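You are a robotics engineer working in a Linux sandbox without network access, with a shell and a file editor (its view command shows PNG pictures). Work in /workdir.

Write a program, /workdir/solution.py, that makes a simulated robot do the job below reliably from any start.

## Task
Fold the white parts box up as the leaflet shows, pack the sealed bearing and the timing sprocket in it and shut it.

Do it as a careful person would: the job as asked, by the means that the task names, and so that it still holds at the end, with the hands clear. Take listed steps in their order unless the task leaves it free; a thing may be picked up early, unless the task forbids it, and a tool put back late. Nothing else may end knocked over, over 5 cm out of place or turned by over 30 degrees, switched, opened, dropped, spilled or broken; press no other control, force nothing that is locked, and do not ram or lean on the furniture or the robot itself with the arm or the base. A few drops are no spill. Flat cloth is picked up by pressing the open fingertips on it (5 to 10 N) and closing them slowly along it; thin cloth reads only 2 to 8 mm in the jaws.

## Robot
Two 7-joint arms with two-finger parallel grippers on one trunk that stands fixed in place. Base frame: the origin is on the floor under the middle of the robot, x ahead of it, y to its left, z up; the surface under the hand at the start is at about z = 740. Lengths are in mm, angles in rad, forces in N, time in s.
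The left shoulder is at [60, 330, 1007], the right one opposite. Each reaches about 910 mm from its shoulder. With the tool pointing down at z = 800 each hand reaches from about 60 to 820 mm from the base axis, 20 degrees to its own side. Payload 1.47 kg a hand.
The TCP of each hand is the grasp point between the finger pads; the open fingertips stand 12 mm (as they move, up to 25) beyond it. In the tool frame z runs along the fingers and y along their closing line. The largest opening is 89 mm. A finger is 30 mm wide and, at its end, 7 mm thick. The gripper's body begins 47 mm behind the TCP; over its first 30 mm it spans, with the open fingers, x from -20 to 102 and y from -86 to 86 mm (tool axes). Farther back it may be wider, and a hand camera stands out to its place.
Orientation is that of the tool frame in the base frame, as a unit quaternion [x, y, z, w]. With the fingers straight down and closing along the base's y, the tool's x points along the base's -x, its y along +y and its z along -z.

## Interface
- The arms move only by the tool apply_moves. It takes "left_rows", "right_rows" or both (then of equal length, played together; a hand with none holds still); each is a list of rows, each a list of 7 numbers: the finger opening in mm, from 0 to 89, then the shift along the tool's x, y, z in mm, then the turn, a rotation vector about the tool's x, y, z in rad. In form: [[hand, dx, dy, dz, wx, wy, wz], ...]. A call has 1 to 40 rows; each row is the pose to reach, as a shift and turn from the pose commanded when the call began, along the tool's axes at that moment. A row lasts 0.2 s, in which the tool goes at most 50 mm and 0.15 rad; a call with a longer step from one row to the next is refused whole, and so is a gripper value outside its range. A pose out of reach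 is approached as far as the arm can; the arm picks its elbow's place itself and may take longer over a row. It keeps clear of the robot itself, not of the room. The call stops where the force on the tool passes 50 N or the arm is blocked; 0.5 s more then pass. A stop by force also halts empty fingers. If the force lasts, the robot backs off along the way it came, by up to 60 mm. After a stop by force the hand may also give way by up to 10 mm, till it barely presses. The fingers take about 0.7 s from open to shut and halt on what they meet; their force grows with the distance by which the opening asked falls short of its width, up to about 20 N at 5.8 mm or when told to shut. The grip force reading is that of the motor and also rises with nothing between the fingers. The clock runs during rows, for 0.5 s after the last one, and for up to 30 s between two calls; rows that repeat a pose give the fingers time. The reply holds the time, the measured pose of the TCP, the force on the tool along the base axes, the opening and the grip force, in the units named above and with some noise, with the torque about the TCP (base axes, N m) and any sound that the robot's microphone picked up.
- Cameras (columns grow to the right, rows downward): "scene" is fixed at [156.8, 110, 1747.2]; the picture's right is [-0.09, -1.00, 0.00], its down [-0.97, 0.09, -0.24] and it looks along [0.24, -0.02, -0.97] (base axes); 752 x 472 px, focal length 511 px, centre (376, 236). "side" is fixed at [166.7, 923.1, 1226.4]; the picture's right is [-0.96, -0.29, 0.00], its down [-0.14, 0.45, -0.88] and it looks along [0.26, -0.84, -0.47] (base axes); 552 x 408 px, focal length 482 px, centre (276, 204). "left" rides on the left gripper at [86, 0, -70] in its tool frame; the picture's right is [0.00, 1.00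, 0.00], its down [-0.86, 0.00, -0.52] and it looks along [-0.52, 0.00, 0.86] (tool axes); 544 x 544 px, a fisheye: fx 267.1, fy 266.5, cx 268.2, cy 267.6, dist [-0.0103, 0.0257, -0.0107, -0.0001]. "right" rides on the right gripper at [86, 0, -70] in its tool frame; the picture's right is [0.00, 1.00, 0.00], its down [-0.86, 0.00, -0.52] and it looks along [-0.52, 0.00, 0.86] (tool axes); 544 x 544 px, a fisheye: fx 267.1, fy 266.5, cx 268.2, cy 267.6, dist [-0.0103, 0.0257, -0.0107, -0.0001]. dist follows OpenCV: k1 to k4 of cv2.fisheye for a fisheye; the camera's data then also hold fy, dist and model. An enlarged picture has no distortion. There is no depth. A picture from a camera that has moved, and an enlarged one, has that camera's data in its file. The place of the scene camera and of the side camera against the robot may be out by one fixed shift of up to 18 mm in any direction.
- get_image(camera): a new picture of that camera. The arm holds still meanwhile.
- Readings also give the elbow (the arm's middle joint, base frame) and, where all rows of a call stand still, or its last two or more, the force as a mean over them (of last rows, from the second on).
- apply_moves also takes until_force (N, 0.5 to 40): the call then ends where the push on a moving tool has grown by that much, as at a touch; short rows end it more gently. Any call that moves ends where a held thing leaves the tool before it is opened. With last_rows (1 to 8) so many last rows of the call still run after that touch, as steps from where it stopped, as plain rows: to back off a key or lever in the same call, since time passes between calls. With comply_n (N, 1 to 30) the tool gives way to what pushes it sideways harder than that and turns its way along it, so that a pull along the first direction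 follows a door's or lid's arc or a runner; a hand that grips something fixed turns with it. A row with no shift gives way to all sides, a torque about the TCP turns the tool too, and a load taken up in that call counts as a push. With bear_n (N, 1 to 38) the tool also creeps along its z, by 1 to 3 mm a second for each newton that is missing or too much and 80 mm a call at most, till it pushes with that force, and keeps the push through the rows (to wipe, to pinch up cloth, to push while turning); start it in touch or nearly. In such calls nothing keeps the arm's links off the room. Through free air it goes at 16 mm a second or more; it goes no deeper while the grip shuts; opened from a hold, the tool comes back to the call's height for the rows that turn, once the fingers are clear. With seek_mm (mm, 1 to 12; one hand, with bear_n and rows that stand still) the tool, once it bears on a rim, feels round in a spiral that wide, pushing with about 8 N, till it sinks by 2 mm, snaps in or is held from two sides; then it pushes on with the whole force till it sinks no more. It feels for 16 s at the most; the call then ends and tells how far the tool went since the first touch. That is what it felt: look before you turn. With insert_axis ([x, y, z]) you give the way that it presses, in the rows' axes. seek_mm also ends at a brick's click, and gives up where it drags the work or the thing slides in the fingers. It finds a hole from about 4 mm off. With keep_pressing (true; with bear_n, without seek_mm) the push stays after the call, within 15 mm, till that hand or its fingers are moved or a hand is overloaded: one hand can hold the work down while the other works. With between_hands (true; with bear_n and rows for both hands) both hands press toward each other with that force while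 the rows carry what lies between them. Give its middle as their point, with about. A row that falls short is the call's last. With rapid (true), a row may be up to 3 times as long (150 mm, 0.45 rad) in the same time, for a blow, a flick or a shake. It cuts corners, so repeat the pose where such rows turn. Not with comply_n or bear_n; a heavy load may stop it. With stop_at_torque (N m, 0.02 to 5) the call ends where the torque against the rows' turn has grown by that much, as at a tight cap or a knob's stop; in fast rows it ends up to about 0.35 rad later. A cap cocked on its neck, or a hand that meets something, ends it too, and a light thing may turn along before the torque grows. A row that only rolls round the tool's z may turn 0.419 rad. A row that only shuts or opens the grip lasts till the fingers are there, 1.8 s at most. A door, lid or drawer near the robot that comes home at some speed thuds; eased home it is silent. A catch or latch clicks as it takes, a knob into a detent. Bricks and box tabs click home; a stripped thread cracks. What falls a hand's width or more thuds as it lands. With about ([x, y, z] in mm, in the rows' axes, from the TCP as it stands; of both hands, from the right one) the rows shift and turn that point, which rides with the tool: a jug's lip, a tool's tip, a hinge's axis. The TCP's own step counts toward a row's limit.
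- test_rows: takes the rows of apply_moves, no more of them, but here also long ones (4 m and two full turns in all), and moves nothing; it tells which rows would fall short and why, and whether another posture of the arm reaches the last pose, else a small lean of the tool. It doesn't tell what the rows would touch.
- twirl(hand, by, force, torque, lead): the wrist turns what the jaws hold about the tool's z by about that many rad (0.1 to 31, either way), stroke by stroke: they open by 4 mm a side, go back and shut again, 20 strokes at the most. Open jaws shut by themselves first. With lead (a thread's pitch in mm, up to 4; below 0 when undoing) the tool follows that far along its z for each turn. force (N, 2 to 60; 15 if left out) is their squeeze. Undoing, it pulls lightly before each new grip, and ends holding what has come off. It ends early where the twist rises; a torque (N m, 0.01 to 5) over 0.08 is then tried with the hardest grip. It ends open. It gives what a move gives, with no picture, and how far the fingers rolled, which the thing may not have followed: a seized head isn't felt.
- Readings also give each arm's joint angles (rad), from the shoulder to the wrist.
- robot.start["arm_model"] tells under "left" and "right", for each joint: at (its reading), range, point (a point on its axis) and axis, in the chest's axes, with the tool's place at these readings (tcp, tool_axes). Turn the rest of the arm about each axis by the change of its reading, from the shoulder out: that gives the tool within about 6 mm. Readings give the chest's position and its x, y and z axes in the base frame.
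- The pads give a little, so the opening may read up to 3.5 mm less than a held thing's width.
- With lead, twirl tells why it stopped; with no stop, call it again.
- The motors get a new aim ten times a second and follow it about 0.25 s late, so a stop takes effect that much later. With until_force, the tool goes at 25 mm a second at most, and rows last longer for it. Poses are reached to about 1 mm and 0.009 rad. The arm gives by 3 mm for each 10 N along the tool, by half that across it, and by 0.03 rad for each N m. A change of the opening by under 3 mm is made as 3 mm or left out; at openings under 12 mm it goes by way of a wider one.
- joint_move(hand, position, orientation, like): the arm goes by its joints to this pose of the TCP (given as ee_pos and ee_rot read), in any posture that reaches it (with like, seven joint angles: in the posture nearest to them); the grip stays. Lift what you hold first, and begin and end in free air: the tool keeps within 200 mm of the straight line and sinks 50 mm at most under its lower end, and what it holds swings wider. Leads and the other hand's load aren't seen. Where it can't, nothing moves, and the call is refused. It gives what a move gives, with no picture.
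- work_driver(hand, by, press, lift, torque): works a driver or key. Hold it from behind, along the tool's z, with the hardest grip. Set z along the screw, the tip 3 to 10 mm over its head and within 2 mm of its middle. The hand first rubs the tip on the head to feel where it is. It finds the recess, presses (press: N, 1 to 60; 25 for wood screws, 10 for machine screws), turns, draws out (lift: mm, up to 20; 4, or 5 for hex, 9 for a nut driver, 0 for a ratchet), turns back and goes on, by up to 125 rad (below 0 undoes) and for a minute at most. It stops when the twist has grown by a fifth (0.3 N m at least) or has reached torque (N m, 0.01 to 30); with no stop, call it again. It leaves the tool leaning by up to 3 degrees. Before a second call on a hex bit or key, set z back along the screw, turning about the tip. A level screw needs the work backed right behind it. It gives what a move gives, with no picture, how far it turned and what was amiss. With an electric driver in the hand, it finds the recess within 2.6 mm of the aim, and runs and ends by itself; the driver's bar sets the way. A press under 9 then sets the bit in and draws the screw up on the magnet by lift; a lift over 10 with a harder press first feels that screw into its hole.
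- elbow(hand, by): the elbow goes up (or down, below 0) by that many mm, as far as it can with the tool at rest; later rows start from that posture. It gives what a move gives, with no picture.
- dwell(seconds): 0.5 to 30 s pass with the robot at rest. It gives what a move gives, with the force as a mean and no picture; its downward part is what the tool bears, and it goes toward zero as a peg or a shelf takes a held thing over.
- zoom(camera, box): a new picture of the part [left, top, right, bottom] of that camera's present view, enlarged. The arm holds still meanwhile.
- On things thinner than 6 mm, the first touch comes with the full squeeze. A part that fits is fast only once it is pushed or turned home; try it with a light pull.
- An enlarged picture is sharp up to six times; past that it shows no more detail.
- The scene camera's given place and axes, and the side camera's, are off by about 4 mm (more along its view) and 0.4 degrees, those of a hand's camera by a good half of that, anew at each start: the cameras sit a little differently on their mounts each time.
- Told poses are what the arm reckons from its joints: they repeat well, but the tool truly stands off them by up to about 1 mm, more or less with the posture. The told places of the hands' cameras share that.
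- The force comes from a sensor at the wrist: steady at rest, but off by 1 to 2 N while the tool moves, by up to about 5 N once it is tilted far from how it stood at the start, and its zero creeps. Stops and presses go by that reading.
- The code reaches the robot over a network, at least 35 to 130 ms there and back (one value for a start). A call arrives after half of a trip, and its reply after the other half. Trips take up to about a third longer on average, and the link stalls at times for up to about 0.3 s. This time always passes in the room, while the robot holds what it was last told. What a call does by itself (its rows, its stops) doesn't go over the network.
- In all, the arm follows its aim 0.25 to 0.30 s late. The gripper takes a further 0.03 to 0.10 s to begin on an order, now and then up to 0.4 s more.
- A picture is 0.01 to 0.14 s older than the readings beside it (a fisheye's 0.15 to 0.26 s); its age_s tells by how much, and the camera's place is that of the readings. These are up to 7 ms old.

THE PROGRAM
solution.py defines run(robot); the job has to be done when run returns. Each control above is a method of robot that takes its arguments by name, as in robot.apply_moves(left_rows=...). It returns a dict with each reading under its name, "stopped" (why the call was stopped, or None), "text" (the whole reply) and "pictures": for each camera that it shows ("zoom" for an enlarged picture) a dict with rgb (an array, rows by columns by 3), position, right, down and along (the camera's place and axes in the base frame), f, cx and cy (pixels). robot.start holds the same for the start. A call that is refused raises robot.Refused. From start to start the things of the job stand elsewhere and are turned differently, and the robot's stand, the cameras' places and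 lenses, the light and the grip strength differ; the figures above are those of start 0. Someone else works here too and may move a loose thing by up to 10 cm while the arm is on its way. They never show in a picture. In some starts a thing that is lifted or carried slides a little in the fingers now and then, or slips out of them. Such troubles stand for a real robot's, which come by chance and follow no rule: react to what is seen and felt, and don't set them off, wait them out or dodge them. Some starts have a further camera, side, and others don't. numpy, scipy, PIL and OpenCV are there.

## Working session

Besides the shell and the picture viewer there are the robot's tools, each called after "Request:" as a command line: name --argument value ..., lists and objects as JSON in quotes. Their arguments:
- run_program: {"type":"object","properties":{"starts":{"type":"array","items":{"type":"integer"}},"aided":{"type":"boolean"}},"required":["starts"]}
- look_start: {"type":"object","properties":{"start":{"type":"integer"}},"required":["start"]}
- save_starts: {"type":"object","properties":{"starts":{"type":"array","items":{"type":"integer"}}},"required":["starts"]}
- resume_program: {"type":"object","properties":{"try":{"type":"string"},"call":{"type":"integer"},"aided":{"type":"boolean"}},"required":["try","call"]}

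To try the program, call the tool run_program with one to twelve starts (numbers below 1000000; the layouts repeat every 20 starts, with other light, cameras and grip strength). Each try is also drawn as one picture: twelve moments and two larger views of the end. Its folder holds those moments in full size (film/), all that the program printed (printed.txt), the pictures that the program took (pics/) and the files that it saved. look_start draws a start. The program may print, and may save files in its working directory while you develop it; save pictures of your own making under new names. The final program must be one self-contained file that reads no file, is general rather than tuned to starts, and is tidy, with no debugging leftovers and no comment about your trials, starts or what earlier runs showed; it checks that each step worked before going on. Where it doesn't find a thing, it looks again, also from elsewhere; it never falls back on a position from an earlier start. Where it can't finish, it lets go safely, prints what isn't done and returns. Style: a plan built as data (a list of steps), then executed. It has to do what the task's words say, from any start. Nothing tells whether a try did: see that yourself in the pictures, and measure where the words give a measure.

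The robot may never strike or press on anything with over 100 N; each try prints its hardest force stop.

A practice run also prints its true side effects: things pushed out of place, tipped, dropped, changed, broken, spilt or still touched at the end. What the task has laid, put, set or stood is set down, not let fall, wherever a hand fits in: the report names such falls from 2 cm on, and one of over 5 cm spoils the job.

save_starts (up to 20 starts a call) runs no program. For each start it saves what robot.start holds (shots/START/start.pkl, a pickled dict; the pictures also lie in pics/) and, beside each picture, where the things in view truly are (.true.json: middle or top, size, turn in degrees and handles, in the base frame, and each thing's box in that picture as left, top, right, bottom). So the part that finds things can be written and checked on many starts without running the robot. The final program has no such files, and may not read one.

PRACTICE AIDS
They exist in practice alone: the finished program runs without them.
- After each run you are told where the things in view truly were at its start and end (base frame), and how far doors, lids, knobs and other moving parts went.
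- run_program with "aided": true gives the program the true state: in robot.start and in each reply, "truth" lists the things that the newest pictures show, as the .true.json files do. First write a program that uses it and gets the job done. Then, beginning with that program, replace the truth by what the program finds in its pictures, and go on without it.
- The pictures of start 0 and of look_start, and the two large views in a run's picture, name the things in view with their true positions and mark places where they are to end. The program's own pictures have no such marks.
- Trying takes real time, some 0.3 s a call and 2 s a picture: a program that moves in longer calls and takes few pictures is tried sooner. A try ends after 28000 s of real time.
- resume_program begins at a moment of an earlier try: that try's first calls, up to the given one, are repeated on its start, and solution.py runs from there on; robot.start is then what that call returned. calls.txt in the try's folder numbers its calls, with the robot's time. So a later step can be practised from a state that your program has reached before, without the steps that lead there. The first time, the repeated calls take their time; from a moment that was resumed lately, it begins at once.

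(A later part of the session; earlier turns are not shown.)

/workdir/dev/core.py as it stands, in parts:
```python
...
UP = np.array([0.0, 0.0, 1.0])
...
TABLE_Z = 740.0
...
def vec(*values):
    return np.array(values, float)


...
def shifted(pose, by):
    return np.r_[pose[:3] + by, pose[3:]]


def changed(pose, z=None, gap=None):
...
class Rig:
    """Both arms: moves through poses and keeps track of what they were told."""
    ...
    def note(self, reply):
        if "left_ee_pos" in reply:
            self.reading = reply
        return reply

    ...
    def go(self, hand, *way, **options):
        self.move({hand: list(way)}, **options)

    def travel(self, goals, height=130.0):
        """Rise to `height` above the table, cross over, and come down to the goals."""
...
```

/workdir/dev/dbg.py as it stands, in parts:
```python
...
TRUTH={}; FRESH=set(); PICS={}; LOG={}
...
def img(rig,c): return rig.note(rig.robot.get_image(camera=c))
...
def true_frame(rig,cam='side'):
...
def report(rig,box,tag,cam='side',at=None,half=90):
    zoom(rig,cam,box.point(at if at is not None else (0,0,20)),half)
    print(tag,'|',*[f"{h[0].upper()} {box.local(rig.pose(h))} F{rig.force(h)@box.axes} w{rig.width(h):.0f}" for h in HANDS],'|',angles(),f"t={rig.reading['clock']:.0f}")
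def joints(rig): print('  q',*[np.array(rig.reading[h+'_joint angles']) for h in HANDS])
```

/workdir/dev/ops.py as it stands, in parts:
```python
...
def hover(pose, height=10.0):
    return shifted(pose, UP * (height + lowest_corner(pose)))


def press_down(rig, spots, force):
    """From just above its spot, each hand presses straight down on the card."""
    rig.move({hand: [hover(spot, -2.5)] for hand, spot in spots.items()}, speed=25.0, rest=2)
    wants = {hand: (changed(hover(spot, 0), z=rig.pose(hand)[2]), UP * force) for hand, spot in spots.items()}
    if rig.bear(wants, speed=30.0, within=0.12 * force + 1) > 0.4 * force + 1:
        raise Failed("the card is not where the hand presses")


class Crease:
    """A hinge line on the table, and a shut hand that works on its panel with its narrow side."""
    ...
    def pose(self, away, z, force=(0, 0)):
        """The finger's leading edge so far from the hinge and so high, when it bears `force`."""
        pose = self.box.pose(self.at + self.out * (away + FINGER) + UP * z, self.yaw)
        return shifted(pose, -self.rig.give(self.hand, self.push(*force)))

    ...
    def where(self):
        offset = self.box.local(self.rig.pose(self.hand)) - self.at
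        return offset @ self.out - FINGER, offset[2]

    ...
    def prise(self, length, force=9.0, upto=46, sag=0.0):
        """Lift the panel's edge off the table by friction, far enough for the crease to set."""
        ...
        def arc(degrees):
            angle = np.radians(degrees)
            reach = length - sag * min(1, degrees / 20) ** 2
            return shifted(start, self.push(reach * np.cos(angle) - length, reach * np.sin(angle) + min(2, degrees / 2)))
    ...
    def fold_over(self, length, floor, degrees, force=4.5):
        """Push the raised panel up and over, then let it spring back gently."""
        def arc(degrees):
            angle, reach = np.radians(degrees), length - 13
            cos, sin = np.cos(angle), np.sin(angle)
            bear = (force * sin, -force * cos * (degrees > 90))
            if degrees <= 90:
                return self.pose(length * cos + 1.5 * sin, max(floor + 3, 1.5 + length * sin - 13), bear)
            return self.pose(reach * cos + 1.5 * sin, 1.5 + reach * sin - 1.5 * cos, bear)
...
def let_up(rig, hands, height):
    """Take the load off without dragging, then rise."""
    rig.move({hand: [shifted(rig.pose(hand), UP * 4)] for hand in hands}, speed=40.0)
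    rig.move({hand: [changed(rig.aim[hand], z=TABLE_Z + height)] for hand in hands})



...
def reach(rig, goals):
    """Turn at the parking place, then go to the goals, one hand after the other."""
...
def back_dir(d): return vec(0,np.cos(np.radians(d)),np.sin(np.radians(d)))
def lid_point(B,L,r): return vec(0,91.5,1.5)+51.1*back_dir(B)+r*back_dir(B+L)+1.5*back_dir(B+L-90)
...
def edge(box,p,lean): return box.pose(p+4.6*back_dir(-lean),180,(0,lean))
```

Request:
resume_program --try "041_start7" --call 397 --aided true

```text
start 7: the program ran to its end; ended at 700 s after 60 calls; force stops 0; side effects: parts carton front is still touched; parts carton lid is still touched; picture: runs/042_start7/film.png
truly, at the start (base frame, mm): white parts box middle [490.0, 57.0, 741.0], turned 1.0 degrees; sealed bearing middle [323.0, -253.0, 749.0], turned -153.0 degrees; white parts box inside top [489.0, 59.0, 743.0], turned 1.0 degrees; timing sprocket middle [423.0, -283.0, 750.0], turned 103.0 degrees; white parts box back wall middle [487.0, 174.0, 741.0], turned to -0.0 degrees (shut 90.0, open 0.0); white parts box left side middle [377.0, 54.0, 741.0], turned to 0.0 degrees (shut 90.0, open 0.0); white parts box left back ear middle [375.0, 171.0, 741.0], turned to 0.0 degrees (shut 90.0, open 0.0); white parts box right side middle [602.0, 60.0, 741.0], turned to 0.0 degrees (shut 90.0, open 0.0); white parts box right back ear middle [598.0, 176.0, 741.0], turned to 0.0 degrees (shut 90.0, open 0.0); white parts box front wall middle [493.0, -60.0, 741.0], turned to -0.0 degrees (shut 90.0, open 0.0); white parts box lid middle [484.0, 286.0, 741.0], turned to 0.0 degrees (shut 90.0, open 0.0); white parts box left front ear middle [381.0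, -64.0, 741.0], turned to -0.0 degrees (shut 90.0, open 0.0); white parts box left lid wing middle [382.0, 287.0, 741.0], turned to 0.0 degrees (shut 90.0, open 0.0); white parts box wall top middle [493.0, -89.0, 741.0], turned to -0.0 degrees (shut 90.0, open 0.0); white parts box right front ear middle [605.0, -58.0, 741.0], turned to -0.0 degrees (shut 90.0, open 0.0); white parts box right lid wing middle [585.0, 292.0, 741.0], turned to 0.0 degrees (shut 90.0, open 0.0)
truly, at the end (base frame, mm): white parts box middle [446.0, 1.0, 741.0], turned 1.0 degrees; sealed bearing middle [411.0, -14.0, 752.0], turned -152.0 degrees; timing sprocket middle [481.0, -13.0, 753.0], turned 104.0 degrees; white parts box wall top middle [447.0, -88.0, 793.0], turned to 87.0 degrees (shut 90.0, open 0.0); white parts box lid flap middle [447.0, -80.0, 816.0], turned to 93.4 degrees (shut 90.0, open 0.0); white parts box front wall middle [447.0, -91.0, 767.0], turned to 89.9 degrees (shut 90.0, open 0.0); white parts box lid middle [446.0, 8.0, 814.0], turned to 74.8 degrees (shut 90.0, open 0.0); white parts box inner wall middle [447.0, -84.0, 768.0], turned to 92.2 degrees (shut 90.0, open 0.0); white parts box right front ear middle [505.0, -87.0, 768.0], turned to 90.0 degrees (shut 90.0, open 0.0); white parts box left lid wing middle [365.0, -1.0, 796.0], turned to 91.1 degrees (shut 90.0, open 0.0); white parts box right lid wing middle [528.0, 1.0, 796.0], turned to 91.7 degrees (shut 90.0, open 0.0); white parts box left side middle [359.0, -1.0, 767.0], turned to 89.0 degrees (shut 90.0, open 0.0); white parts box right side middle [533.0, 2.0, 767.0], turned to 89.0 degrees (shut 90.0, open 0.0); white parts box back wall middle [445.0, 92.0, 767.0], turned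 to 90.5 degrees (shut 90.0, open 0.0); white parts box left back ear middle [387.0, 88.0, 767.0], turned to 90.2 degrees (shut 90.0, open 0.0); white parts box right back ear middle [504.0, 89.0, 767.0], turned to 90.1 degrees (shut 90.0, open 0.0)
truly, parts that move: white parts box back wall turns from 90 (shut) to 0 (open) degrees: -0 at the start, -0 to 90.5 on the way, 90.5 at the end; white parts box left side turns from 90 (shut) to 0 (open) degrees: 0 at the start, 0 to 89 on the way, 89 at the end; white parts box left back ear turns from 90 (shut) to 0 (open) degrees: 0 at the start, 0 to 90.3 on the way, 90.2 at the end; white parts box right side turns from 90 (shut) to 0 (open) degrees: 0 at the start, 0 to 89 on the way, 89 at the end; white parts box right back ear turns from 90 (shut) to 0 (open) degrees: 0 at the start, 0 to 90.2 on the way, 90.1 at the end; white parts box front wall turns from 90 (shut) to 0 (open) degrees: -0 at the start, -0 to 90.5 on the way, 89.9 at the end; white parts box lid turns from 90 (shut) to 0 (open) degrees: 0 at the start, 0 to 74.8 on the way, 74.8 at the end; white parts box left front ear turns from 90 (shut) to 0 (open) degrees: -0 at the start, -0 to -0 on the way, -0 at the end
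rest | L [ -1.4 132.7  21.3] F[1.  1.2 2.2] w0 R [  0.4 -97.9  40.2] F[-0.9 -0.8  0.6] w0 | S-=89 S+=89 Eb-=90 Eb+=90 B=44 L=47 W-=91 W+=92 P?93 box[446.0, 2.0, 741.0],1.0,t0 t=630
w 50.9 [-0.2  0.3  0.2]
[ 0.6 -0.2 -1.9]
down | L [ -1.4 132.4  20.9] F[ 0.6 -0.6  0.7] w0 R [-34.7 -15.2   5.1] F[-0.2  0.1 -0.3] w51 | S-=89 S+=89 Eb-=90 Eb+=90 B=43 L=46 W-=91 W+=92 P?93 box[446.0, 1.0, 741.0],1.0,t0 t=652
up | L [ -1.4 132.3  20.8] F[ 0.5 -0.5  0.8] w0 R [-34.6 -15.2 100.6] F[-0.3  0.2  1.6] w62 | S-=89 S+?89 Eb-=90 Eb+=90 B=43 L=46 W-=91 W+=92 P=93 box[446.0, 1.0, 741.0],1.0,t0 t=655
w 50.9 [0.2 0.1 0.1]
[ 0.6 -0.1 -2.3]
down | L [ -1.4 132.3  20.8] F[ 0.3 -0.3  0.6] w0 R [ 35.3 -14.9   4.4] F[-0.2  0.  -0.4] w51 | S-=89 S+=89 Eb-=90 Eb+=90 B=43 L=46 W-=91 W+=92 P?93 box[446.0, 1.0, 741.0],1.0,t0 t=670
up | L [ -1.3 132.3  20.8] F[ 0.4 -0.2  0.6] w0 R [ 35.5 -15.2 100.1] F[ 0.1 -0.1  1.6] w62 | S-?89 S+=89 Eb-=90 Eb+=90 B=43 L=46 W-=91 W+=92 P=93 box[446.0, 1.0, 741.0],1.0,t0 t=673
stop | L [ -1.2 132.5  20.9] F[ 0.4 -0.1  0.9] w0 R [  0.5 -98.2  40.1] F[ 0.8 -2.1  0. ] w0 | S-=89 S+=89 Eb-=90 Eb+=90 B=43 L=46 W-=91 W+=92 P?93 box[446.0, 1.0, 741.0],1.0,t0 t=687
  q [ 0.3  0.3 -0.2  2.4  1.4  1.  -1.1] [ 0.   0.2  0.3  2.4  1.1  0.6 -0.6]
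(60, 54, 25, 50) | L [ -1.4 111.8  64.5] F[0.8 0.2 0.8] w0 R [  0.3 -97.6  40.3] F[-0.  -1.1  0. ] w0 | S-=89 S+=89 Eb-=90 Eb+=90 B=64 L=48 W-=91 W+=92 P?93 box[446.0, 2.0, 741.0],1.0,t0 t=690
(75, 58, 25, 50) | L [-1.5 92.4 65.4] F[1.2 0.5 1.5] w0 R [  0.3 -97.6  40.3] F[-0.  -1.1  0.1] w0 | S-?89 S+=89 Eb-=90 Eb+=90 B=79 L=55 W-=91 W+=92 P=93 box[446.0, 2.0, 741.0],1.0,t0 t=692
(87, 60, 25, 45) | L [-1.7 77.6 63.4] F[0.1 1.2 2.4] w0 R [  0.3 -97.6  40.3] F[-0.  -1.2  0.1] w0 | S-=89 S+?89 Eb-=90 Eb+=90 B=90 L=63 W-=91 W+=92 P=93 box[446.0, 2.0, 741.0],1.0,t0 t=694
(87, 68, 60, 30) | L [-1.6 44.4 76.4] F[-0.3 -0.1  1.2] w0 R [  0.3 -97.6  40.3] F[ 0.1 -1.1  0.1] w0 | S-=89 S+?89 Eb-=90 Eb+=90 B=89 L=67 W-=91 W+=92 P=93 box[446.0, 2.0, 741.0],1.0,t0 t=696
(87, 74, 100, 20) | L [-0.9  4.9 83.8] F[ 0.6 -0.1  0.9] w0 R [  0.3 -97.5  40.3] F[-0.1 -1.1  0.3] w0 | S-=89 S+=89 Eb-=90 Eb+?90 B=90 L=72 W-=91 W+=92 P=93 box[446.0, 2.0, 741.0],1.0,t0 t=698
(87, 80, 130, 15) | L [  0.6 -25.3  84.8] F[-0.7  5.7  7.2] w0 R [  0.4 -98.5  40.4] F[-0.  -3.   0.4] w0 | S-=89 S+=89 Eb-=90 Eb+?90 B=90 L=75 W-=91 W+=92 P=93 box[446.0, 1.0, 741.0],1.0,t0 t=700
```

```bash
cd /workdir/dev; tail -5 ../runs/042_start7/calls.txt; cat > x16.py <<'EOF'
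ONLY='B L W- W+ P Eb- Eb+ S- S+'.split()
def run(robot):
    rig=Rig(robot)
    rep=lambda t:report(rig,box,t,cam='scene',at=(0,-10,50),half=70)
    box=true_frame(rig,'scene')
    def p2(b,l,r,lean): return edge(box,lid_point(b,l,r),lean)
    rig.go('left',p2(90,73,120,25),speed=40,rest=2)
    def R(y,z): return box.pose((0,y,z),-180,(0,-45))
    rig.go('right',R(-105,40),R(-105,66),R(-82,66),speed=40,rest=2); rep('flap')
    rig.go('left',p2(90,78,120,25),speed=30,rest=2); rep('in')
    rig.go('right',R(-115,66),speed=40)
    for l in (84,88,90,91.5):
        rig.go('left',p2(90,l,145,10),speed=30,rest=2); rep(l)
    rig.note(robot.dwell(seconds=8))
    rig.go('left',p2(90,86,145,10),speed=10,rest=2); rep('rel')
    rig.go('left',p2(90,60,145,10),speed=30,rest=2); rep('free')
    rig.note(robot.dwell(seconds=8)); rep('later')
EOF
./mk -r 42 456 core.py dbg.py ops.py x16.py
```

```text
453 695.9 s zoom
454 698.1 s apply_moves
455 698.1 s zoom
456 700.1 s apply_moves
457 700.2 s zoom
/workdir/runs/042_start7 call 456 700.1 state 700.1
```

Request:
resume_program --try "042_start7" --call 456 --aided true

```text
start 7: the program ran to its end; ended at 737 s after 22 calls; force stops 0; side effects: parts carton lid is still touched; picture: runs/043_start7/film.png
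truly, at the start (base frame, mm): white parts box middle [490.0, 57.0, 741.0], turned 1.0 degrees; sealed bearing middle [323.0, -253.0, 749.0], turned -153.0 degrees; white parts box inside top [489.0, 59.0, 743.0], turned 1.0 degrees; timing sprocket middle [423.0, -283.0, 750.0], turned 103.0 degrees; white parts box back wall middle [487.0, 174.0, 741.0], turned to -0.0 degrees (shut 90.0, open 0.0); white parts box left side middle [377.0, 54.0, 741.0], turned to 0.0 degrees (shut 90.0, open 0.0); white parts box left back ear middle [375.0, 171.0, 741.0], turned to 0.0 degrees (shut 90.0, open 0.0); white parts box right side middle [602.0, 60.0, 741.0], turned to 0.0 degrees (shut 90.0, open 0.0); white parts box right back ear middle [598.0, 176.0, 741.0], turned to 0.0 degrees (shut 90.0, open 0.0); white parts box front wall middle [493.0, -60.0, 741.0], turned to -0.0 degrees (shut 90.0, open 0.0); white parts box lid middle [484.0, 286.0, 741.0], turned to 0.0 degrees (shut 90.0, open 0.0); white parts box left front ear middle [381.0, -64.0, 741.0], turned to -0.0 degrees (shut 90.0, open 0.0); white parts box left lid wing middle [382.0, 287.0, 741.0], turned to 0.0 degrees (shut 90.0, open 0.0); white parts box wall top middle [493.0, -89.0, 741.0], turned to -0.0 degrees (shut 90.0, open 0.0); white parts box right front ear middle [605.0, -58.0, 741.0], turned to -0.0 degrees (shut 90.0, open 0.0); white parts box right lid wing middle [585.0, 292.0, 741.0], turned to 0.0 degrees (shut 90.0, open 0.0)
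truly, at the end (base frame, mm): white parts box middle [446.0, 2.0, 741.0], turned 1.0 degrees; sealed bearing middle [411.0, -13.0, 752.0], turned -152.0 degrees; white parts box inside top [446.0, 4.0, 743.0], turned 1.0 degrees; timing sprocket middle [481.0, -12.0, 753.0], turned 104.0 degrees; white parts box lid flap middle [447.0, -62.0, 855.0], turned to 92.6 degrees (shut 90.0, open 0.0); white parts box wall top middle [447.0, -86.0, 793.0], turned to 87.0 degrees (shut 90.0, open 0.0); white parts box front wall middle [447.0, -90.0, 767.0], turned to 89.5 degrees (shut 90.0, open 0.0); white parts box lid middle [446.0, 23.0, 833.0], turned to 67.5 degrees (shut 90.0, open 0.0); white parts box inner wall middle [447.0, -82.0, 768.0], turned to 92.2 degrees (shut 90.0, open 0.0); white parts box right front ear middle [505.0, -86.0, 767.0], turned to 89.6 degrees (shut 90.0, open 0.0); white parts box left lid wing middle [364.0, 9.0, 817.0], turned to 91.0 degrees (shut 90.0, open 0.0); white parts box right lid wing middle [527.0, 11.0, 817.0], turned to 91.7 degrees (shut 90.0, open 0.0); white parts box left side middle [359.0, 1.0, 767.0], turned to 89.4 degrees (shut 90.0, open 0.0); white parts box right side middle [533.0, 3.0, 767.0], turned to 89.4 degrees (shut 90.0, open 0.0); white parts box back wall middle [445.0, 96.0, 767.0], turned to 84.2 degrees (shut 90.0, open 0.0); white parts box left back ear middle [387.0, 90.0, 767.0], turned to 89.2 degrees (shut 90.0, open 0.0)
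truly, parts that move: white parts box back wall turns from 90 (shut) to 0 (open) degrees: -0 at the start, -0 to 90.5 on the way, 84.2 at the end; white parts box left side turns from 90 (shut) to 0 (open) degrees: 0 at the start, 0 to 89.4 on the way, 89.4 at the end; white parts box left back ear turns from 90 (shut) to 0 (open) degrees: 0 at the start, 0 to 90.2 on the way, 89.2 at the end; white parts box right side turns from 90 (shut) to 0 (open) degrees: 0 at the start, 0 to 89.4 on the way, 89.4 at the end; white parts box right back ear turns from 90 (shut) to 0 (open) degrees: 0 at the start, 0 to 90.1 on the way, 90 at the end; white parts box front wall turns from 90 (shut) to 0 (open) degrees: -0 at the start, -0 to 90.5 on the way, 89.5 at the end; white parts box lid turns from 90 (shut) to 0 (open) degrees: 0 at the start, 0 to 91.7 on the way, 67.5 at the end; white parts box left front ear turns from 90 (shut) to 0 (open) degrees: -0 at the start, -0 to -0 on the way, -0 at the end
flap | L [ -1.1 -17.8  86.6] F[ 0.3 -0.   0.7] w0 R [ -0.4 -82.3  66.2] F[-0.  -0.4  0.4] w0 | S-=89 S+=89 Eb-=90 B=87 L=77 W-=91 W+=92 P=96 box[446.0, 2.0, 741.0],1.0,t0 t=704
in | L [ -1.6 -21.4  75.7] F[-0.1  0.   1.2] w0 R [ -0.3 -82.4  66.2] F[-0.1 -0.4  0.6] w0 | S-=89 S+=89 Eb-=90 B=88 L=83 W-=91 W+=92 P=95 box[446.0, 2.0, 741.0],1.0,t0 t=706
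84 | L [ -0.9 -48.   67.7] F[ 0.3 -0.1  0.3] w0 R [   0.1 -115.2   65.6] F[ 0.1 -0.1  0.2] w0 | S-=89 S+=89 Eb-=90 B=90 L=84 W-=91 W+=92 P=94 box[446.0, 2.0, 741.0],1.0,t0 t=710
88 | L [ -1.1 -48.6  57.5] F[ 0.4 -0.2  0.7] w0 R [   0.1 -115.2   65.6] F[ 0.2 -0.1  0.2] w0 | S-=89 S+=89 Eb-=90 B=90 L=89 W-=91 W+=92 P=93 box[446.0, 2.0, 741.0],1.0,t0 t=711
90 | L [ -1.2 -48.9  52.4] F[ 0.2 -0.5  0.9] w0 R [   0.2 -115.1   65.6] F[ 0.1 -0.   0.1] w0 | S-=89 S+=89 Eb-=90 B=90 L=91 W-=91 W+=92 P=93 box[446.0, 2.0, 741.0],1.0,t0 t=712
91.5 | L [ -0.9 -48.9  49.6] F[-0.9  0.5  3.7] w0 R [   0.1 -115.1   65.6] F[ 0.1 -0.1  0.1] w0 | S-=89 S+=89 Eb-=90 B=90 L=92 W-=91 W+=92 P=93 box[446.0, 2.0, 741.0],1.0,t0 t=714
rel | L [ -1.4 -48.4  62.2] F[-0.1 -0.1  0.1] w0 R [   0.2 -115.1   65.6] F[ 0.1 -0.   0. ] w0 | S-=89 S+=89 Eb-=90 B=89 L=88 W-=91 W+=92 P=93 box[446.0, 2.0, 741.0],1.0,t0 t=725
free | L [ -1.  -28.6 124.6] F[ 0.2 -0.4  0. ] w0 R [   0.2 -115.1   65.6] F[ 0.2 -0.1 -0.1] w0 | S-=89 S+=89 Eb-=89 B=84 L=68 W-=91 W+=92 P=93 box[446.0, 2.0, 741.0],1.0,t0 t=728
later | L [ -1.1 -28.7 124.5] F[-0.  -0.5 -0.1] w0 R [   0.2 -115.1   65.6] F[ 0.1 -0.1  0. ] w0 | S-=89 S+=89 Eb-=89 B=84 L=68 W-=91 W+=92 P=93 box[446.0, 2.0, 741.0],1.0,t0 t=737
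```

```bash
cd /workdir/dev; grep -n -E "get_image|zoom|joint" ../runs/035_start7/calls.txt | tail -16; cat ../runs/035_start7/printed.txt | cut -c1-220 | tail -22
```

```text
234:234 346.4 s zoom
237:237 348.8 s zoom
238:238 348.9 s get_image
263:263 399.3 s zoom
266:266 407.8 s zoom
269:269 411.0 s zoom
272:272 413.7 s get_image
297:297 463.6 s zoom
300:300 471.9 s zoom
303:303 475.4 s zoom
306:306 478.0 s get_image
328:328 520.2 s zoom
331:331 528.1 s zoom
334:334 531.5 s zoom
337:337 534.1 s get_image
338:338 534.2 s zoom
Wover | L [-66.5 260.1   7.5] F[-4.  -1.4  6.8] w0 R [ 14.9 188.4   5.3] F[ 1.7  3.7 25.2] w0 | S-=89 S+=89 Ef-?90 Ef+=90 Eb-=90 Eb+=89 F?89 T=87 I=92 W-=172 box[449.0, 10.0, 742.0],0.0,t0 t=408
  q [ 1.1 -0.  -0.9  2.8 -0.1  0.4 -2.9] [ 1.3  1.  -0.7  1.3  0.9  1.1  1.9]
Wrest | L [-94.8 260.   79.1] F[ 0.   0.4 -0.2] w0 R [ 14.9 188.4   5.3] F[ 1.7  3.5 25.1] w0 | S-=89 S+=89 Ef-?90 Ef+=90 Eb-=90 Eb+=89 F?89 T=87 I=92 W-=91 box[449.0, 10.0, 742.0],0.0,t0 t=411
  q [ 0.3  0.5 -0.1  1.9  0.1  0.7  0.1] [ 1.4  0.7 -0.4  1.8  0.5  0.5  2.2]
  bite1 [43.3  0.6] [5.7 3.4] 0.40004799990401807
  bite2 [42.6  0.6] [7.2 5. ]
  lift [27.3 31.5] [7.8 1.4]
Wprised | L [124.3 228.4  31.5] F[7.8 1.7 1.4] w0 R [-17.5 187.5   5.3] F[-1.9 -0.3 26. ] w0 | S-=89 S+=89 Ef-=90 Ef+?90 Eb-=90 Eb+=89 F?89 T=87 I=92 W-=91 W+=47 box[448.0, 10.0, 742.0],1.0,t0 t=464
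  over [-31.6   7.6] [2.6 6.7]
Wover | L [ 63.7 259.6   7.6] F[ 2.6 -0.7  6.7] w0 R [-17.5 187.6   5.3] F[-1.5 -0.1 25.7] w0 | S-=89 S+=89 Ef-=90 Ef+?90 Eb-=90 Eb+=89 F?89 T=87 I=92 W-=91 W+=172 box[448.0, 10.0, 742.0],1.0,t0 t=472
  q [ 0.3  0.3 -0.2  2.3  0.1  0.5  0.1] [ 1.4  0.7 -0.4  1.8  0.5  0.5  2.2]
Wrest | L [ 91.3 259.9  78.5] F[ 0.2 -0.1  0.4] w0 R [-17.5 187.6   5.3] F[-1.7 -0.2 25.8] w0 | S-=89 S+=89 Ef-=90 Ef+?90 Eb-=90 Eb+=89 F?89 T=87 I=92 W-=91 W+=92 box[448.0, 10.0, 742.0],1.0,t0 t=475
  q [-0.1  0.1 -0.1  2.5  0.   0.5  1.4] [ 1.4  0.9 -0.7  1.5  0.9  0.9  2. ]
  bite1 [42.8  0.6] [8.8 2.8] 0.6000000000000227
  bite2 [42.3  0.5] [11.2  3.2]
  lift [24.9 34.7] [5.8 2.4]
Pprised | L [ -1.8 355.9  34.7] F[-0.4  5.8  2.4] w0 R [  0.  198.6   5.2] F[ 0.9 -0.9 25. ] w0 | S-=89 S+=89 Ef-?90 Ef+?90 Eb-=90 Eb+=89 F=89 T=87 I=92 W-=91 W+=92 P=54 box[449.0, 8.0, 742.0],1.0,t0 t=520
  over [-33.2   8.1] [ 3.  14.3]
Pover | L [ -2.6 293.6   8.1] F[-4.   3.  14.3] w0 R [ -0.  198.6   5.2] F[ 1.3 -0.5 24.6] w0 | S-=89 S+=89 Ef-?90 Ef+?90 Eb-=90 Eb+=89 F=89 T=87 I=92 W-=91 W+=92 P=172 box[449.0, 8.0, 742.0],1.0,t0 t=528
  q [ 0.1  0.1 -0.   2.6  0.   0.5  1.6] [ 1.4  0.9 -0.7  1.5  0.9  0.9  2. ]
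Prest | L [ -1.6 322.6  78.9] F[ 0.1  0.1 -0.6] w0 R [  0.  198.6   5.2] F[ 0.8 -0.9 25.1] w0 | S-=89 S+=89 Ef-?90 Ef+?90 Eb-=90 Eb+=89 F=89 T=87 I=92 W-=91 W+=92 P=93 box[449.0, 8.0, 742.0],1.0,t0 t=531
end | L [ -1.5 322.6  79. ] F[ 0.   0.  -0.4] w0 R [ -0.4 198.3  99.3] F[-0.  -0.3  0.2] w0 | S-=89 S+=89 Ef-?90 Ef+?90 Eb-=90 Eb+=89 F=89 T=87 I=92 W-=91 W+=92 P=93 box[448.0, 7.0, 742.0],1.0,t0 t=534
```

```bash
cd /workdir/dev; cat >> ops.py <<'EOF'
def back_point(B,r): return vec(0,91.5,1.5)+r*back_dir(B)+1.5*back_dir(B-90)
def flap_point(B,L,P,s): return vec(0,91.5,1.5)+51.1*back_dir(B)+173.4*back_dir(B+L)+s*back_dir(B+L+P)+1.5*back_dir(B+L+P-90)
def front_edge(box,p,lean): return box.pose(p-4.6*back_dir(lean),-180,(0,-lean))
EOF
cat > x17.py <<'EOF'
ONLY='B L W- P T'.split()
def run(robot):
    rig=Rig(robot)
    box=true_frame(rig,'scene')
    rep=lambda t:report(rig,box,t,cam='scene',at=(0,60,50),half=110)
    c=Crease(rig,box,'left',270,(0,316),(0,1))
    rig.go('left',c.pose(46,c.where()[1]),c.pose(46,4),speed=50)
    way=c.fold_over(43,0.6,112); rep('over')
    rig.go('left',*way[:9:-2],speed=80); rig.go('left',changed(rig.aim['left'],z=820),speed=80)
    let_up(rig,['right'],100)
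    box=true_frame(rig,'scene')
    spot=box.pose((0,-88,54),-180,(0,-22))
    c=Crease(rig,box,'left',270,(0,142.6),(0,1))
    reach(rig,{'right':hover(spot),'left':c.pose(181,8)})
    press_down(rig,{'right':spot},24); rep('hold')
    _,floor,ok=c.prise(174.5,force=4,upto=25,sag=0); rep('prised')
    def up(d): a=np.radians(d); return c.pose(174*np.cos(a)+1.5,174*np.sin(a)-18)
    rig.go('left',*[up(d) for d in range(30,91,5)],speed=80)
    rig.go('left',edge(box,lid_point(0,88,155),50),speed=80,rest=2); rep('lean')
    rig.go('left',edge(box,lid_point(0,88,60),50),edge(box,lid_point(0,80,10),50),speed=80,rest=2); rep('low')
    def p1(b): return edge(box,lid_point(b,80-b*.4,9),50)
    rig.go('left',*map(p1,np.arange(5,41,5)),speed=30,rest=2); rep(40)
    rig.go('left',edge(box,back_point(20,51)+vec(0,8,-5),50),speed=40,rest=2); rep('low')
    for b in (35,60,88):
        rig.go('left',edge(box,back_point(b-12,44),50),edge(box,back_point(b,44),50),speed=30,rest=2); rep(b)
    rig.go('left',*[edge(box,back_point(b,44),50) for b in (75,60,45,30)],speed=50,rest=2); rep('rest')
    let_up(rig,['right'],90)
    for name,x in (('sealed bearing',-35),('timing sprocket',35)):
        img(rig,'scene')
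        c=TRUTH[name]['centre']
        g=vec(c[0],c[1],TABLE_Z+2,0,0,0,76)
        reach(rig,{'right':g})
        rig.go('right',changed(g,gap=40),rest=3)
        box=true_frame(rig,'scene')
        p=box.pose((x,-15,5),0,gap=40)
        rig.travel({'right':shifted(p,UP*8)},height=90)
        rig.go('right',p,speed=20,rest=2)
        rig.go('right',changed(p,gap=62),rest=3); rig.go('right',changed(rig.aim['right'],z=840))
    box=true_frame(rig,'scene')
    stop=front_edge(box,vec(0,-93,42),58)
    reach(rig,{'right':shifted(stop,vec(0,-12,0))})
    rig.go('right',stop,speed=40,rest=2); rep('stop'); joints(rig)
EOF
./mk -r 35 328 core.py dbg.py ops.py x17.py
```

```text
/workdir/runs/035_start7 call 328 520.2 state 520.2
```

Request:
resume_program --try "035_start7" --call 328 --aided true

```text
start 7: the program crashed; ended at 556 s after 21 calls; force stops 0; side effects: parts carton roll is still touched; picture: runs/044_start7/film.png
truly, at the start (base frame, mm): white parts box middle [490.0, 57.0, 741.0], turned 1.0 degrees; sealed bearing middle [323.0, -253.0, 749.0], turned -153.0 degrees; white parts box inside top [489.0, 59.0, 743.0], turned 1.0 degrees; timing sprocket middle [423.0, -283.0, 750.0], turned 103.0 degrees; white parts box back wall middle [487.0, 174.0, 741.0], turned to -0.0 degrees (shut 90.0, open 0.0); white parts box left side middle [377.0, 54.0, 741.0], turned to 0.0 degrees (shut 90.0, open 0.0); white parts box left back ear middle [375.0, 171.0, 741.0], turned to 0.0 degrees (shut 90.0, open 0.0); white parts box right side middle [602.0, 60.0, 741.0], turned to 0.0 degrees (shut 90.0, open 0.0); white parts box right back ear middle [598.0, 176.0, 741.0], turned to 0.0 degrees (shut 90.0, open 0.0); white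 parts box front wall middle [493.0, -60.0, 741.0], turned to -0.0 degrees (shut 90.0, open 0.0); white parts box lid middle [484.0, 286.0, 741.0], turned to 0.0 degrees (shut 90.0, open 0.0); white parts box left front ear middle [381.0, -64.0, 741.0], turned to -0.0 degrees (shut 90.0, open 0.0); white parts box left lid wing middle [382.0, 287.0, 741.0], turned to 0.0 degrees (shut 90.0, open 0.0); white parts box wall top middle [493.0, -89.0, 741.0], turned to -0.0 degrees (shut 90.0, open 0.0); white parts box right front ear middle [605.0, -58.0, 741.0], turned to -0.0 degrees (shut 90.0, open 0.0); white parts box right lid wing middle [585.0, 292.0, 741.0], turned to 0.0 degrees (shut 90.0, open 0.0)
truly, at the end (base frame, mm): white parts box middle [445.0, -31.0, 742.0], turned 1.0 degrees; sealed bearing middle [323.0, -253.0, 749.0], turned -153.0 degrees; white parts box inside top [445.0, -29.0, 743.0], turned 1.0 degrees; timing sprocket middle [423.0, -283.0, 750.0], turned 103.0 degrees; white parts box wall top middle [446.0, -120.0, 793.0], turned to 87.2 degrees (shut 90.0, open 0.0); white parts box inner wall middle [446.0, -116.0, 768.0], turned to 92.0 degrees (shut 90.0, open 0.0); white parts box front wall middle [446.0, -123.0, 767.0], turned to 89.4 degrees (shut 90.0, open 0.0); white parts box lid flap middle [441.0, 304.0, 750.0], turned to 23.5 degrees (shut 90.0, open 0.0); white parts box left front ear middle [388.0, -120.0, 768.0], turned to 89.6 degrees (shut 90.0, open 0.0); white parts box right front ear middle [503.0, -119.0, 768.0], turned to 89.6 degrees (shut 90.0, open 0.0); white parts box left side middle [358.0, -32.0, 767.0], turned to 89.0 degrees (shut 90.0, open 0.0); white parts box right side middle [532.0,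 -30.0, 767.0], turned to 89.0 degrees (shut 90.0, open 0.0); white parts box lid middle [442.0, 198.0, 742.0], turned to 0.0 degrees (shut 90.0, open 0.0); white parts box left back ear middle [385.0, 56.0, 768.0], turned to 89.9 degrees (shut 90.0, open 0.0); white parts box left lid wing middle [361.0, 201.0, 762.0], turned to 91.3 degrees (shut 90.0, open 0.0); white parts box right lid wing middle [524.0, 202.0, 762.0], turned to 91.9 degrees (shut 90.0, open 0.0)
truly, parts that move: white parts box back wall turns from 90 (shut) to 0 (open) degrees: -0 at the start, -0.2 to -0 on the way, -0 at the end; white parts box left side turns from 90 (shut) to 0 (open) degrees: 0 at the start, 0 to 89 on the way, 89 at the end; white parts box left back ear turns from 90 (shut) to 0 (open) degrees: 0 at the start, 0 to 90.3 on the way, 89.9 at the end; white parts box right side turns from 90 (shut) to 0 (open) degrees: 0 at the start, 0 to 89 on the way, 89 at the end; white parts box right back ear turns from 90 (shut) to 0 (open) degrees: 0 at the start, 0 to 89.3 on the way, 89.3 at the end; white parts box front wall turns from 90 (shut) to 0 (open) degrees: -0 at the start, -0 to 89.5 on the way, 89.4 at the end; white parts box lid turns from 90 (shut) to 0 (open) degrees: 0 at the start, -1.3 to 0.1 on the way, 0 at the end; white parts box left front ear turns from 90 (shut) to 0 (open) degrees: -0 at the start, -0 to 89.6 on the way, 89.6 at the end
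  over [-11.7  28.9] [ 3.9 -0.1]
over | L [ -1.4 319.3  28.9] F[ 0.7  3.9 -0.1] w0 R [  0.8 199.8   5.4] F[ 0.8 -1.  25.1] w0 | T=87 W-=91 P=116 box[449.0, 8.0, 742.0],1.0,t0 t=528
Traceback (most recent call last):
  File "solution.py", line 441, in run
    press_down(rig,{'right':spot},24); rep('hold')
    ~~~~~~~~~~^^^^^^^^^^^^^^^^^^^^^^^
  File "solution.py", line 309, in press_down
    raise Failed("the card is not where the hand presses")
<run_path>.Failed: the card is not where the hand presses
```

```bash
cd /workdir/dev; tail -22 ../runs/044_start7/calls.txt | head -14; python3 - <<'EOF'
s=open('x17.py').read()
a=s.index("    c=Crease(rig,box,'left',270,(0,316)"); b=s.index("    spot=box.pose((0,-88,54)")
s=s[:a]+s[b:]
a=s.index("    c=Crease(rig,box,'left',270,(0,142.6)"); b=s.index("    rig.go('left',edge(box,lid_point(0,88,60),50)")
s=s[:a]+"""    reach(rig,{'right':hover(spot),'left':edge(box,vec(0,356,10),50)})
    press_down(rig,{'right':spot},24); rep('hold'); joints(rig)
    rig.go('left',edge(box,vec(0,321,9),50),speed=40,rest=2); rep('under')
    def up(d): return edge(box,lid_point(0,d,np.interp(d,(15,45),(176,160))),50)
    rig.go('left',*map(up,range(5,31,5)),speed=50,rest=2); rep('30')
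    rig.go('left',*map(up,range(35,89,5)),speed=90,rest=2); rep('85')
"""+s[b:]
s=s.replace("lid_point(0,88,60)","lid_point(0,85,60)")
open('x17.py','w').write(s)
EOF
./mk -r 44 338 core.py dbg.py ops.py x17.py
```

```text
328 520.2 s zoom
329 520.3 s get_image
330 522.3 s apply_moves
331 528.1 s apply_moves
332 528.1 s zoom
333 530.1 s apply_moves
334 531.5 s apply_moves
335 532.9 s apply_moves
336 534.1 s apply_moves
337 534.1 s get_image
338 535.1 s apply_moves
339 538.1 s apply_moves
340 541.5 s apply_moves
341 543.8 s joint_move
/workdir/runs/044_start7 call 338 535.1 state 535.1
```

Request:
resume_program --try "044_start7" --call 338 --aided true

```text
start 7: the program crashed; ended at 567 s after 21 calls; force stops 1, the hardest at 69 N; side effects: parts carton roll is still touched; parts carton lid is still touched; parts carton flap is still touched; picture: runs/045_start7/film.png
truly, at the start (base frame, mm): white parts box middle [490.0, 57.0, 741.0], turned 1.0 degrees; sealed bearing middle [323.0, -253.0, 749.0], turned -153.0 degrees; white parts box inside top [489.0, 59.0, 743.0], turned 1.0 degrees; timing sprocket middle [423.0, -283.0, 750.0], turned 103.0 degrees; white parts box back wall middle [487.0, 174.0, 741.0], turned to -0.0 degrees (shut 90.0, open 0.0); white parts box left side middle [377.0, 54.0, 741.0], turned to 0.0 degrees (shut 90.0, open 0.0); white parts box left back ear middle [375.0, 171.0, 741.0], turned to 0.0 degrees (shut 90.0, open 0.0); white parts box right side middle [602.0, 60.0, 741.0], turned to 0.0 degrees (shut 90.0, open 0.0); white parts box right back ear middle [598.0, 176.0, 741.0], turned to 0.0 degrees (shut 90.0, open 0.0); white parts box front wall middle [493.0, -60.0, 741.0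], turned to -0.0 degrees (shut 90.0, open 0.0); white parts box lid middle [484.0, 286.0, 741.0], turned to 0.0 degrees (shut 90.0, open 0.0); white parts box left front ear middle [381.0, -64.0, 741.0], turned to -0.0 degrees (shut 90.0, open 0.0); white parts box left lid wing middle [382.0, 287.0, 741.0], turned to 0.0 degrees (shut 90.0, open 0.0); white parts box wall top middle [493.0, -89.0, 741.0], turned to -0.0 degrees (shut 90.0, open 0.0); white parts box right front ear middle [605.0, -58.0, 741.0], turned to -0.0 degrees (shut 90.0, open 0.0); white parts box right lid wing middle [585.0, 292.0, 741.0], turned to 0.0 degrees (shut 90.0, open 0.0)
truly, at the end (base frame, mm): white parts box middle [449.0, 0.0, 741.0], turned 1.0 degrees; sealed bearing middle [323.0, -253.0, 749.0], turned -153.0 degrees; white parts box inside top [449.0, 1.0, 743.0], turned 1.0 degrees; timing sprocket middle [423.0, -283.0, 750.0], turned 103.0 degrees; white parts box wall top middle [450.0, -89.0, 793.0], turned to 88.0 degrees (shut 90.0, open 0.0); white parts box lid flap middle [448.0, 150.0, 927.0], turned to 61.7 degrees (shut 90.0, open 0.0); white parts box front wall middle [450.0, -92.0, 767.0], turned to 89.8 degrees (shut 90.0, open 0.0); white parts box inner wall middle [450.0, -85.0, 768.0], turned to 91.2 degrees (shut 90.0, open 0.0); white parts box right front ear middle [508.0, -88.0, 767.0], turned to 90.2 degrees (shut 90.0, open 0.0); white parts box lid middle [448.0, 155.0, 829.0], turned to 79.2 degrees (shut 90.0, open 0.0); white parts box left lid wing middle [366.0, 135.0, 836.0], turned to 91.3 degrees (shut 90.0, open 0.0); white parts box right lid wing middle [529.0, 136.0, 836.0], turned to 92.0 degrees (shut 90.0, open 0.0);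 white parts box left side middle [362.0, -1.0, 767.0], turned to 89.1 degrees (shut 90.0, open 0.0); white parts box right side middle [536.0, 1.0, 767.0], turned to 89.1 degrees (shut 90.0, open 0.0); white parts box left back ear middle [390.0, 87.0, 767.0], turned to 90.1 degrees (shut 90.0, open 0.0); white parts box right back ear middle [507.0, 89.0, 767.0], turned to 89.3 degrees (shut 90.0, open 0.0)
truly, parts that move: white parts box back wall turns from 90 (shut) to 0 (open) degrees: -0 at the start, -1.8 to 2.3 on the way, 2.3 at the end; white parts box left side turns from 90 (shut) to 0 (open) degrees: 0 at the start, 0 to 89.1 on the way, 89.1 at the end; white parts box left back ear turns from 90 (shut) to 0 (open) degrees: 0 at the start, 0 to 90.3 on the way, 90.1 at the end; white parts box right side turns from 90 (shut) to 0 (open) degrees: 0 at the start, 0 to 89.1 on the way, 89.1 at the end; white parts box right back ear turns from 90 (shut) to 0 (open) degrees: 0 at the start, 0 to 89.3 on the way, 89.3 at the end; white parts box front wall turns from 90 (shut) to 0 (open) degrees: -0 at the start, -0 to 90.5 on the way, 89.8 at the end; white parts box lid turns from 90 (shut) to 0 (open) degrees: 0 at the start, -0.8 to 79.5 on the way, 79.2 at the end; white parts box left front ear turns from 90 (shut) to 0 (open) degrees: -0 at the start, -0 to 90.9 on the way, 90.9 at the end
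hold | L [ -1.4 359.3   5.6] F[ 0.2  0.1 -0.1] w0 R [  0.1 -90.1  54.3] F[ 2.3  2.3 21.8] w0 | T=87 L=-1 W-=91 P=60 box[448.0, 7.0, 744.0],1.0,t2 t=557
  q [ 0.1  0.6 -0.7  2.2  1.1  1.4 -1.3] [ 0.4  0.1  0.1  2.4  0.7  0.5 -0.2]
under | L [ -0.9 325.9   4.9] F[-0.   3.5  2.6] w0 R [  0.  -90.1  54.3] F[ 2.3  2.3 21.8] w0 | T=87 L=-1 W-=91 P=73 box[448.0, 7.0, 744.0],1.0,t1 t=559
30 | L [ -0.1 296.5  81.7] F[0.7 8.2 2.8] w0 R [ -0.3 -90.2  54.3] F[ 2.   1.3 22.5] w0 | T=87 L=24 W-=91 P=98 box[448.0, 6.0, 741.0],1.0,t0 t=563
85 | L [  0.9 164.  174.3] F[-8.9  7.5 36.2] w0 R [ -0.8 -92.4  54.3] F[ 1.7 -2.  22.8] w0 | T=88 L=80 W-=91 P=90 box[449.0, 0.0, 741.0],1.0,t0 t=566
  MSG stops so far: 1, the hardest at 69 N
  MSG stopped in row 2 (left hand): the force on the tool passed its limit at 69 N (the readings are from after the stop); the commanded pose is now the measured one
  FAIL left [447.1 169.4 914.3 180.3  -0.7  52.1   0. ] [-0.6  0.9  0.4] [ 0.5 -0.1 -0.6  2.4  1.   1.1 -0.7]
  FAIL right [ 450.4  -85.1  795.3 -178.9   -0.6  -22.6    0. ] [-0.2 -1.2  4.1] [ 0.4  0.1  0.1  2.4  0.7  0.5 -0.2]
Traceback (most recent call last):
  File "solution.py", line 439, in run
    rig.go('left',edge(box,lid_point(0,85,60),50),edge(box,lid_point(0,80,10),50),speed=80,rest=2); rep('low')
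    ~~~~~~^^^^^^^^^^^^^^^^^^^^^^^^^^^^^^^^^^^^^^^^^^^^^^^^^^^^^^^^^^^^^^^^^^^^^^^^^^^^^^^^^^^^^^^^
  File "solution.py", line 180, in go
    self.move({hand: list(way)}, **options)
    ~~~~~~~~~^^^^^^^^^^^^^^^^^^^^^^^^^^^^^^
  File "solution.py", line 166, in move
    self.check(reply, parts)
    ~~~~~~~~~~^^^^^^^^^^^^^^
  File "solution.py", line 254, in check
    try: _check(s,r,hands)
         ~~~~~~^^^^^^^^^^^
  File "solution.py", line 177, in check
    raise Failed(f"a move was cut short ({reply['stopped'] or 'out of reach'})")
<run_path>.Failed: a move was cut short (stopped in row 2 (left hand): the force on the tool passed its limit at 69 N (the readings are from after the stop); the commanded pose is now the measured one)
```

```bash
cd /workdir/dev; python3 - <<'EOF'
s=open('x17.py').read()
a=s.index("    rig.go('left',edge(box,vec(0,321,9),50)"); b=s.index("    rig.go('left',edge(box,lid_point(0,85,60),50)")
s=s[:a]+"""    def arc(d,r): return edge(box,lid_point(0,d,r),50)
    rig.go('left',arc(2.8,180),speed=40,rest=2); rep('under')
    rig.go('left',*[arc(d,180) for d in range(5,56,5)],speed=80,rest=2); rep('55')
    rig.go('left',*[arc(d,180) for d in range(50,9,-5)],arc(8,158),speed=120,rest=2); rep('in')
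    rig.go('left',*[arc(d,158) for d in range(10,86,5)],speed=110,rest=2); rep('85')
"""+s[b:]
s=s.replace("(0,-88,54)","(0,-82,54)")
open('x17.py','w').write(s)
EOF
./mk -r 44 338 core.py dbg.py ops.py x17.py
```

```text
/workdir/runs/044_start7 call 338 535.1 state 535.1
```

Request:
resume_program --try "044_start7" --call 338 --aided true

```text
start 7: the program crashed; ended at 574 s after 25 calls; force stops 1, the hardest at 50 N; side effects: parts carton lid is still touched; picture: runs/046_start7/film.png
truly, at the start (base frame, mm): white parts box middle [490.0, 57.0, 741.0], turned 1.0 degrees; sealed bearing middle [323.0, -253.0, 749.0], turned -153.0 degrees; white parts box inside top [489.0, 59.0, 743.0], turned 1.0 degrees; timing sprocket middle [423.0, -283.0, 750.0], turned 103.0 degrees; white parts box back wall middle [487.0, 174.0, 741.0], turned to -0.0 degrees (shut 90.0, open 0.0); white parts box left side middle [377.0, 54.0, 741.0], turned to 0.0 degrees (shut 90.0, open 0.0); white parts box left back ear middle [375.0, 171.0, 741.0], turned to 0.0 degrees (shut 90.0, open 0.0); white parts box right side middle [602.0, 60.0, 741.0], turned to 0.0 degrees (shut 90.0, open 0.0); white parts box right back ear middle [598.0, 176.0, 741.0], turned to 0.0 degrees (shut 90.0, open 0.0); white parts box front wall middle [493.0, -60.0, 741.0], turned to -0.0 degrees (shut 90.0, open 0.0); white parts box lid middle [484.0, 286.0, 741.0], turned to 0.0 degrees (shut 90.0, open 0.0); white parts box left front ear middle [381.0, -64.0, 741.0], turned to -0.0 degrees (shut 90.0, open 0.0); white parts box left lid wing middle [382.0, 287.0, 741.0], turned to 0.0 degrees (shut 90.0, open 0.0); white parts box wall top middle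 [493.0, -89.0, 741.0], turned to -0.0 degrees (shut 90.0, open 0.0); white parts box right front ear middle [605.0, -58.0, 741.0], turned to -0.0 degrees (shut 90.0, open 0.0); white parts box right lid wing middle [585.0, 292.0, 741.0], turned to 0.0 degrees (shut 90.0, open 0.0)
truly, at the end (base frame, mm): white parts box middle [448.0, -34.0, 747.0], turned 1.0 degrees; sealed bearing middle [323.0, -253.0, 749.0], turned -153.0 degrees; white parts box inside top [448.0, -32.0, 749.0], turned 1.0 degrees; timing sprocket middle [423.0, -283.0, 750.0], turned 103.0 degrees; white parts box wall top middle [450.0, -125.0, 793.0], turned to 91.4 degrees (shut 90.0, open 0.0); white parts box inner wall middle [450.0, -120.0, 768.0], turned to 87.8 degrees (shut 90.0, open 0.0); white parts box lid middle [445.0, 165.0, 822.0], turned to 43.3 degrees (shut 90.0, open 0.0); white parts box front wall middle [450.0, -127.0, 767.0], turned to 89.5 degrees (shut 90.0, open 0.0); white parts box left front ear middle [393.0, -125.0, 767.0], turned to 89.6 degrees (shut 90.0, open 0.0); white parts box right front ear middle [508.0, -123.0, 767.0], turned to 89.6 degrees (shut 90.0, open 0.0); white parts box back wall middle [446.0, 83.0, 755.0], turned to 2.0 degrees (shut 90.0, open 0.0); white parts box left side middle [362.0, -37.0, 773.0], turned to 89.3 degrees (shut 90.0, open 0.0); white parts box right side middle [535.0, -34.0, 773.0], turned to 89.3 degrees (shut 90.0, open 0.0); white parts box left lid wing middle [363.0, 151.0, 838.0], turned to 91.3 degrees (shut 90.0, open 0.0); white parts box right lid wing middle [526.0, 154.0, 838.0], turned to 91.9 degrees (shut 90.0, open 0.0); white parts box left back ear middle [389.0, 51.0, 778.0], turned to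 89.9 degrees (shut 90.0, open 0.0)
truly, parts that move: white parts box back wall turns from 90 (shut) to 0 (open) degrees: -0 at the start, -0.9 to 12.9 on the way, 2 at the end; white parts box left side turns from 90 (shut) to 0 (open) degrees: 0 at the start, 0 to 89.3 on the way, 89.3 at the end; white parts box left back ear turns from 90 (shut) to 0 (open) degrees: 0 at the start, 0 to 90.2 on the way, 89.9 at the end; white parts box right side turns from 90 (shut) to 0 (open) degrees: 0 at the start, 0 to 89.3 on the way, 89.3 at the end; white parts box right back ear turns from 90 (shut) to 0 (open) degrees: 0 at the start, 0 to 89.3 on the way, 89.2 at the end; white parts box front wall turns from 90 (shut) to 0 (open) degrees: -0 at the start, -0 to 89.5 on the way, 89.5 at the end; white parts box lid turns from 90 (shut) to 0 (open) degrees: 0 at the start, -0.1 to 69.7 on the way, 43.3 at the end; white parts box left front ear turns from 90 (shut) to 0 (open) degrees: -0 at the start, -0 to 89.6 on the way, 89.6 at the end
hold | L [ -1.6 359.1   5.7] F[ 0.2 -0.1 -0.1] w0 R [  0.1 -82.7  53.9] F[ 3.6  2.5 20.2] w0 | T=87 W-=91 P=60 box[448.0, 7.0, 742.0],1.0,t1 t=557
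  q [ 0.1  0.6 -0.7  2.2  1.1  1.4 -1.3] [ 0.4  0.1  0.1  2.4  0.7  0.5 -0.2]
under | L [ -1.3 327.2   5.1] F[-0.   2.9  2.7] w0 R [ -0.  -82.6  53.9] F[ 3.4  2.9 20. ] w0 | T=87 W-=91 P=67 box[448.0, 7.0, 742.0],1.0,t0 t=559
55 | L [ -0.8 251.  144.9] F[1.2 2.6 1.5] w0 R [ -0.4 -82.8  54. ] F[ 2.9  2.3 20.5] w0 | T=87 L=44 W-=91 P=78 box[448.0, 7.0, 741.0],1.0,t0 t=562
in | L [ -1.6 302.3  17.6] F[ 0.4 -0.1  0. ] w0 R [ -0.6 -83.   54. ] F[ 2.7  1.8 20.5] w0 | T=88 L=15 W-=91 P=63 box[448.0, 7.0, 742.0],1.0,t0 t=566
85 | L [ -1.2 161.4 154.2] F[-0.2  0.6 -0.3] w0 R [ -0.8 -83.8  53.8] F[ 2.2  0.2 21.4] w0 | T=90 B=13 L=70 W-=91 P=60 box[447.0, 6.0, 743.0],1.0,t1 t=570
low | L [ -1.1 149.    6.6] F[0.  0.8 0.4] w0 R [ -1.2 -82.4  52.1] F[ 3.3  3.1 17.1] w0 | T=91 B=4 L=69 W-=91 P?60 box[447.0, 5.0, 743.0],1.0,t1 t=573
  MSG stops so far: 1, the hardest at 50 N
  MSG stopped in row 1 (right hand): the force on the tool passed its limit at 50 N (the readings are from after the stop); the commanded pose is now the measured one
  FAIL left [444.5 156.1 746.4 181.3  -1.   50.    0. ] [ 0.2  0.1 -0.5] [ 0.5  0.4 -0.5  2.4  1.4  1.1 -1.1]
  FAIL right [ 447.6  -75.8  790.7 -178.8   -0.5  -22.5    0. ] [-0.2  0.2 -0.3] [ 0.4  0.2  0.1  2.4  0.7  0.5 -0.2]
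Traceback (most recent call last):
  File "solution.py", line 442, in run
    rig.go('left',*map(p1,np.arange(5,41,5)),speed=30,rest=2); rep(40)
    ~~~~~~^^^^^^^^^^^^^^^^^^^^^^^^^^^^^^^^^^^^^^^^^^^^^^^^^^^
  File "solution.py", line 180, in go
    self.move({hand: list(way)}, **options)
    ~~~~~~~~~^^^^^^^^^^^^^^^^^^^^^^^^^^^^^^
  File "solution.py", line 166, in move
    self.check(reply, parts)
    ~~~~~~~~~~^^^^^^^^^^^^^^
  File "solution.py", line 254, in check
    try: _check(s,r,hands)
         ~~~~~~^^^^^^^^^^^
  File "solution.py", line 177, in check
    raise Failed(f"a move was cut short ({reply['stopped'] or 'out of reach'})")
<run_path>.Failed: a move was cut short (stopped in row 1 (right hand): the force on the tool passed its limit at 50 N (the readings are from after the stop); the commanded pose is now the measured one)
```

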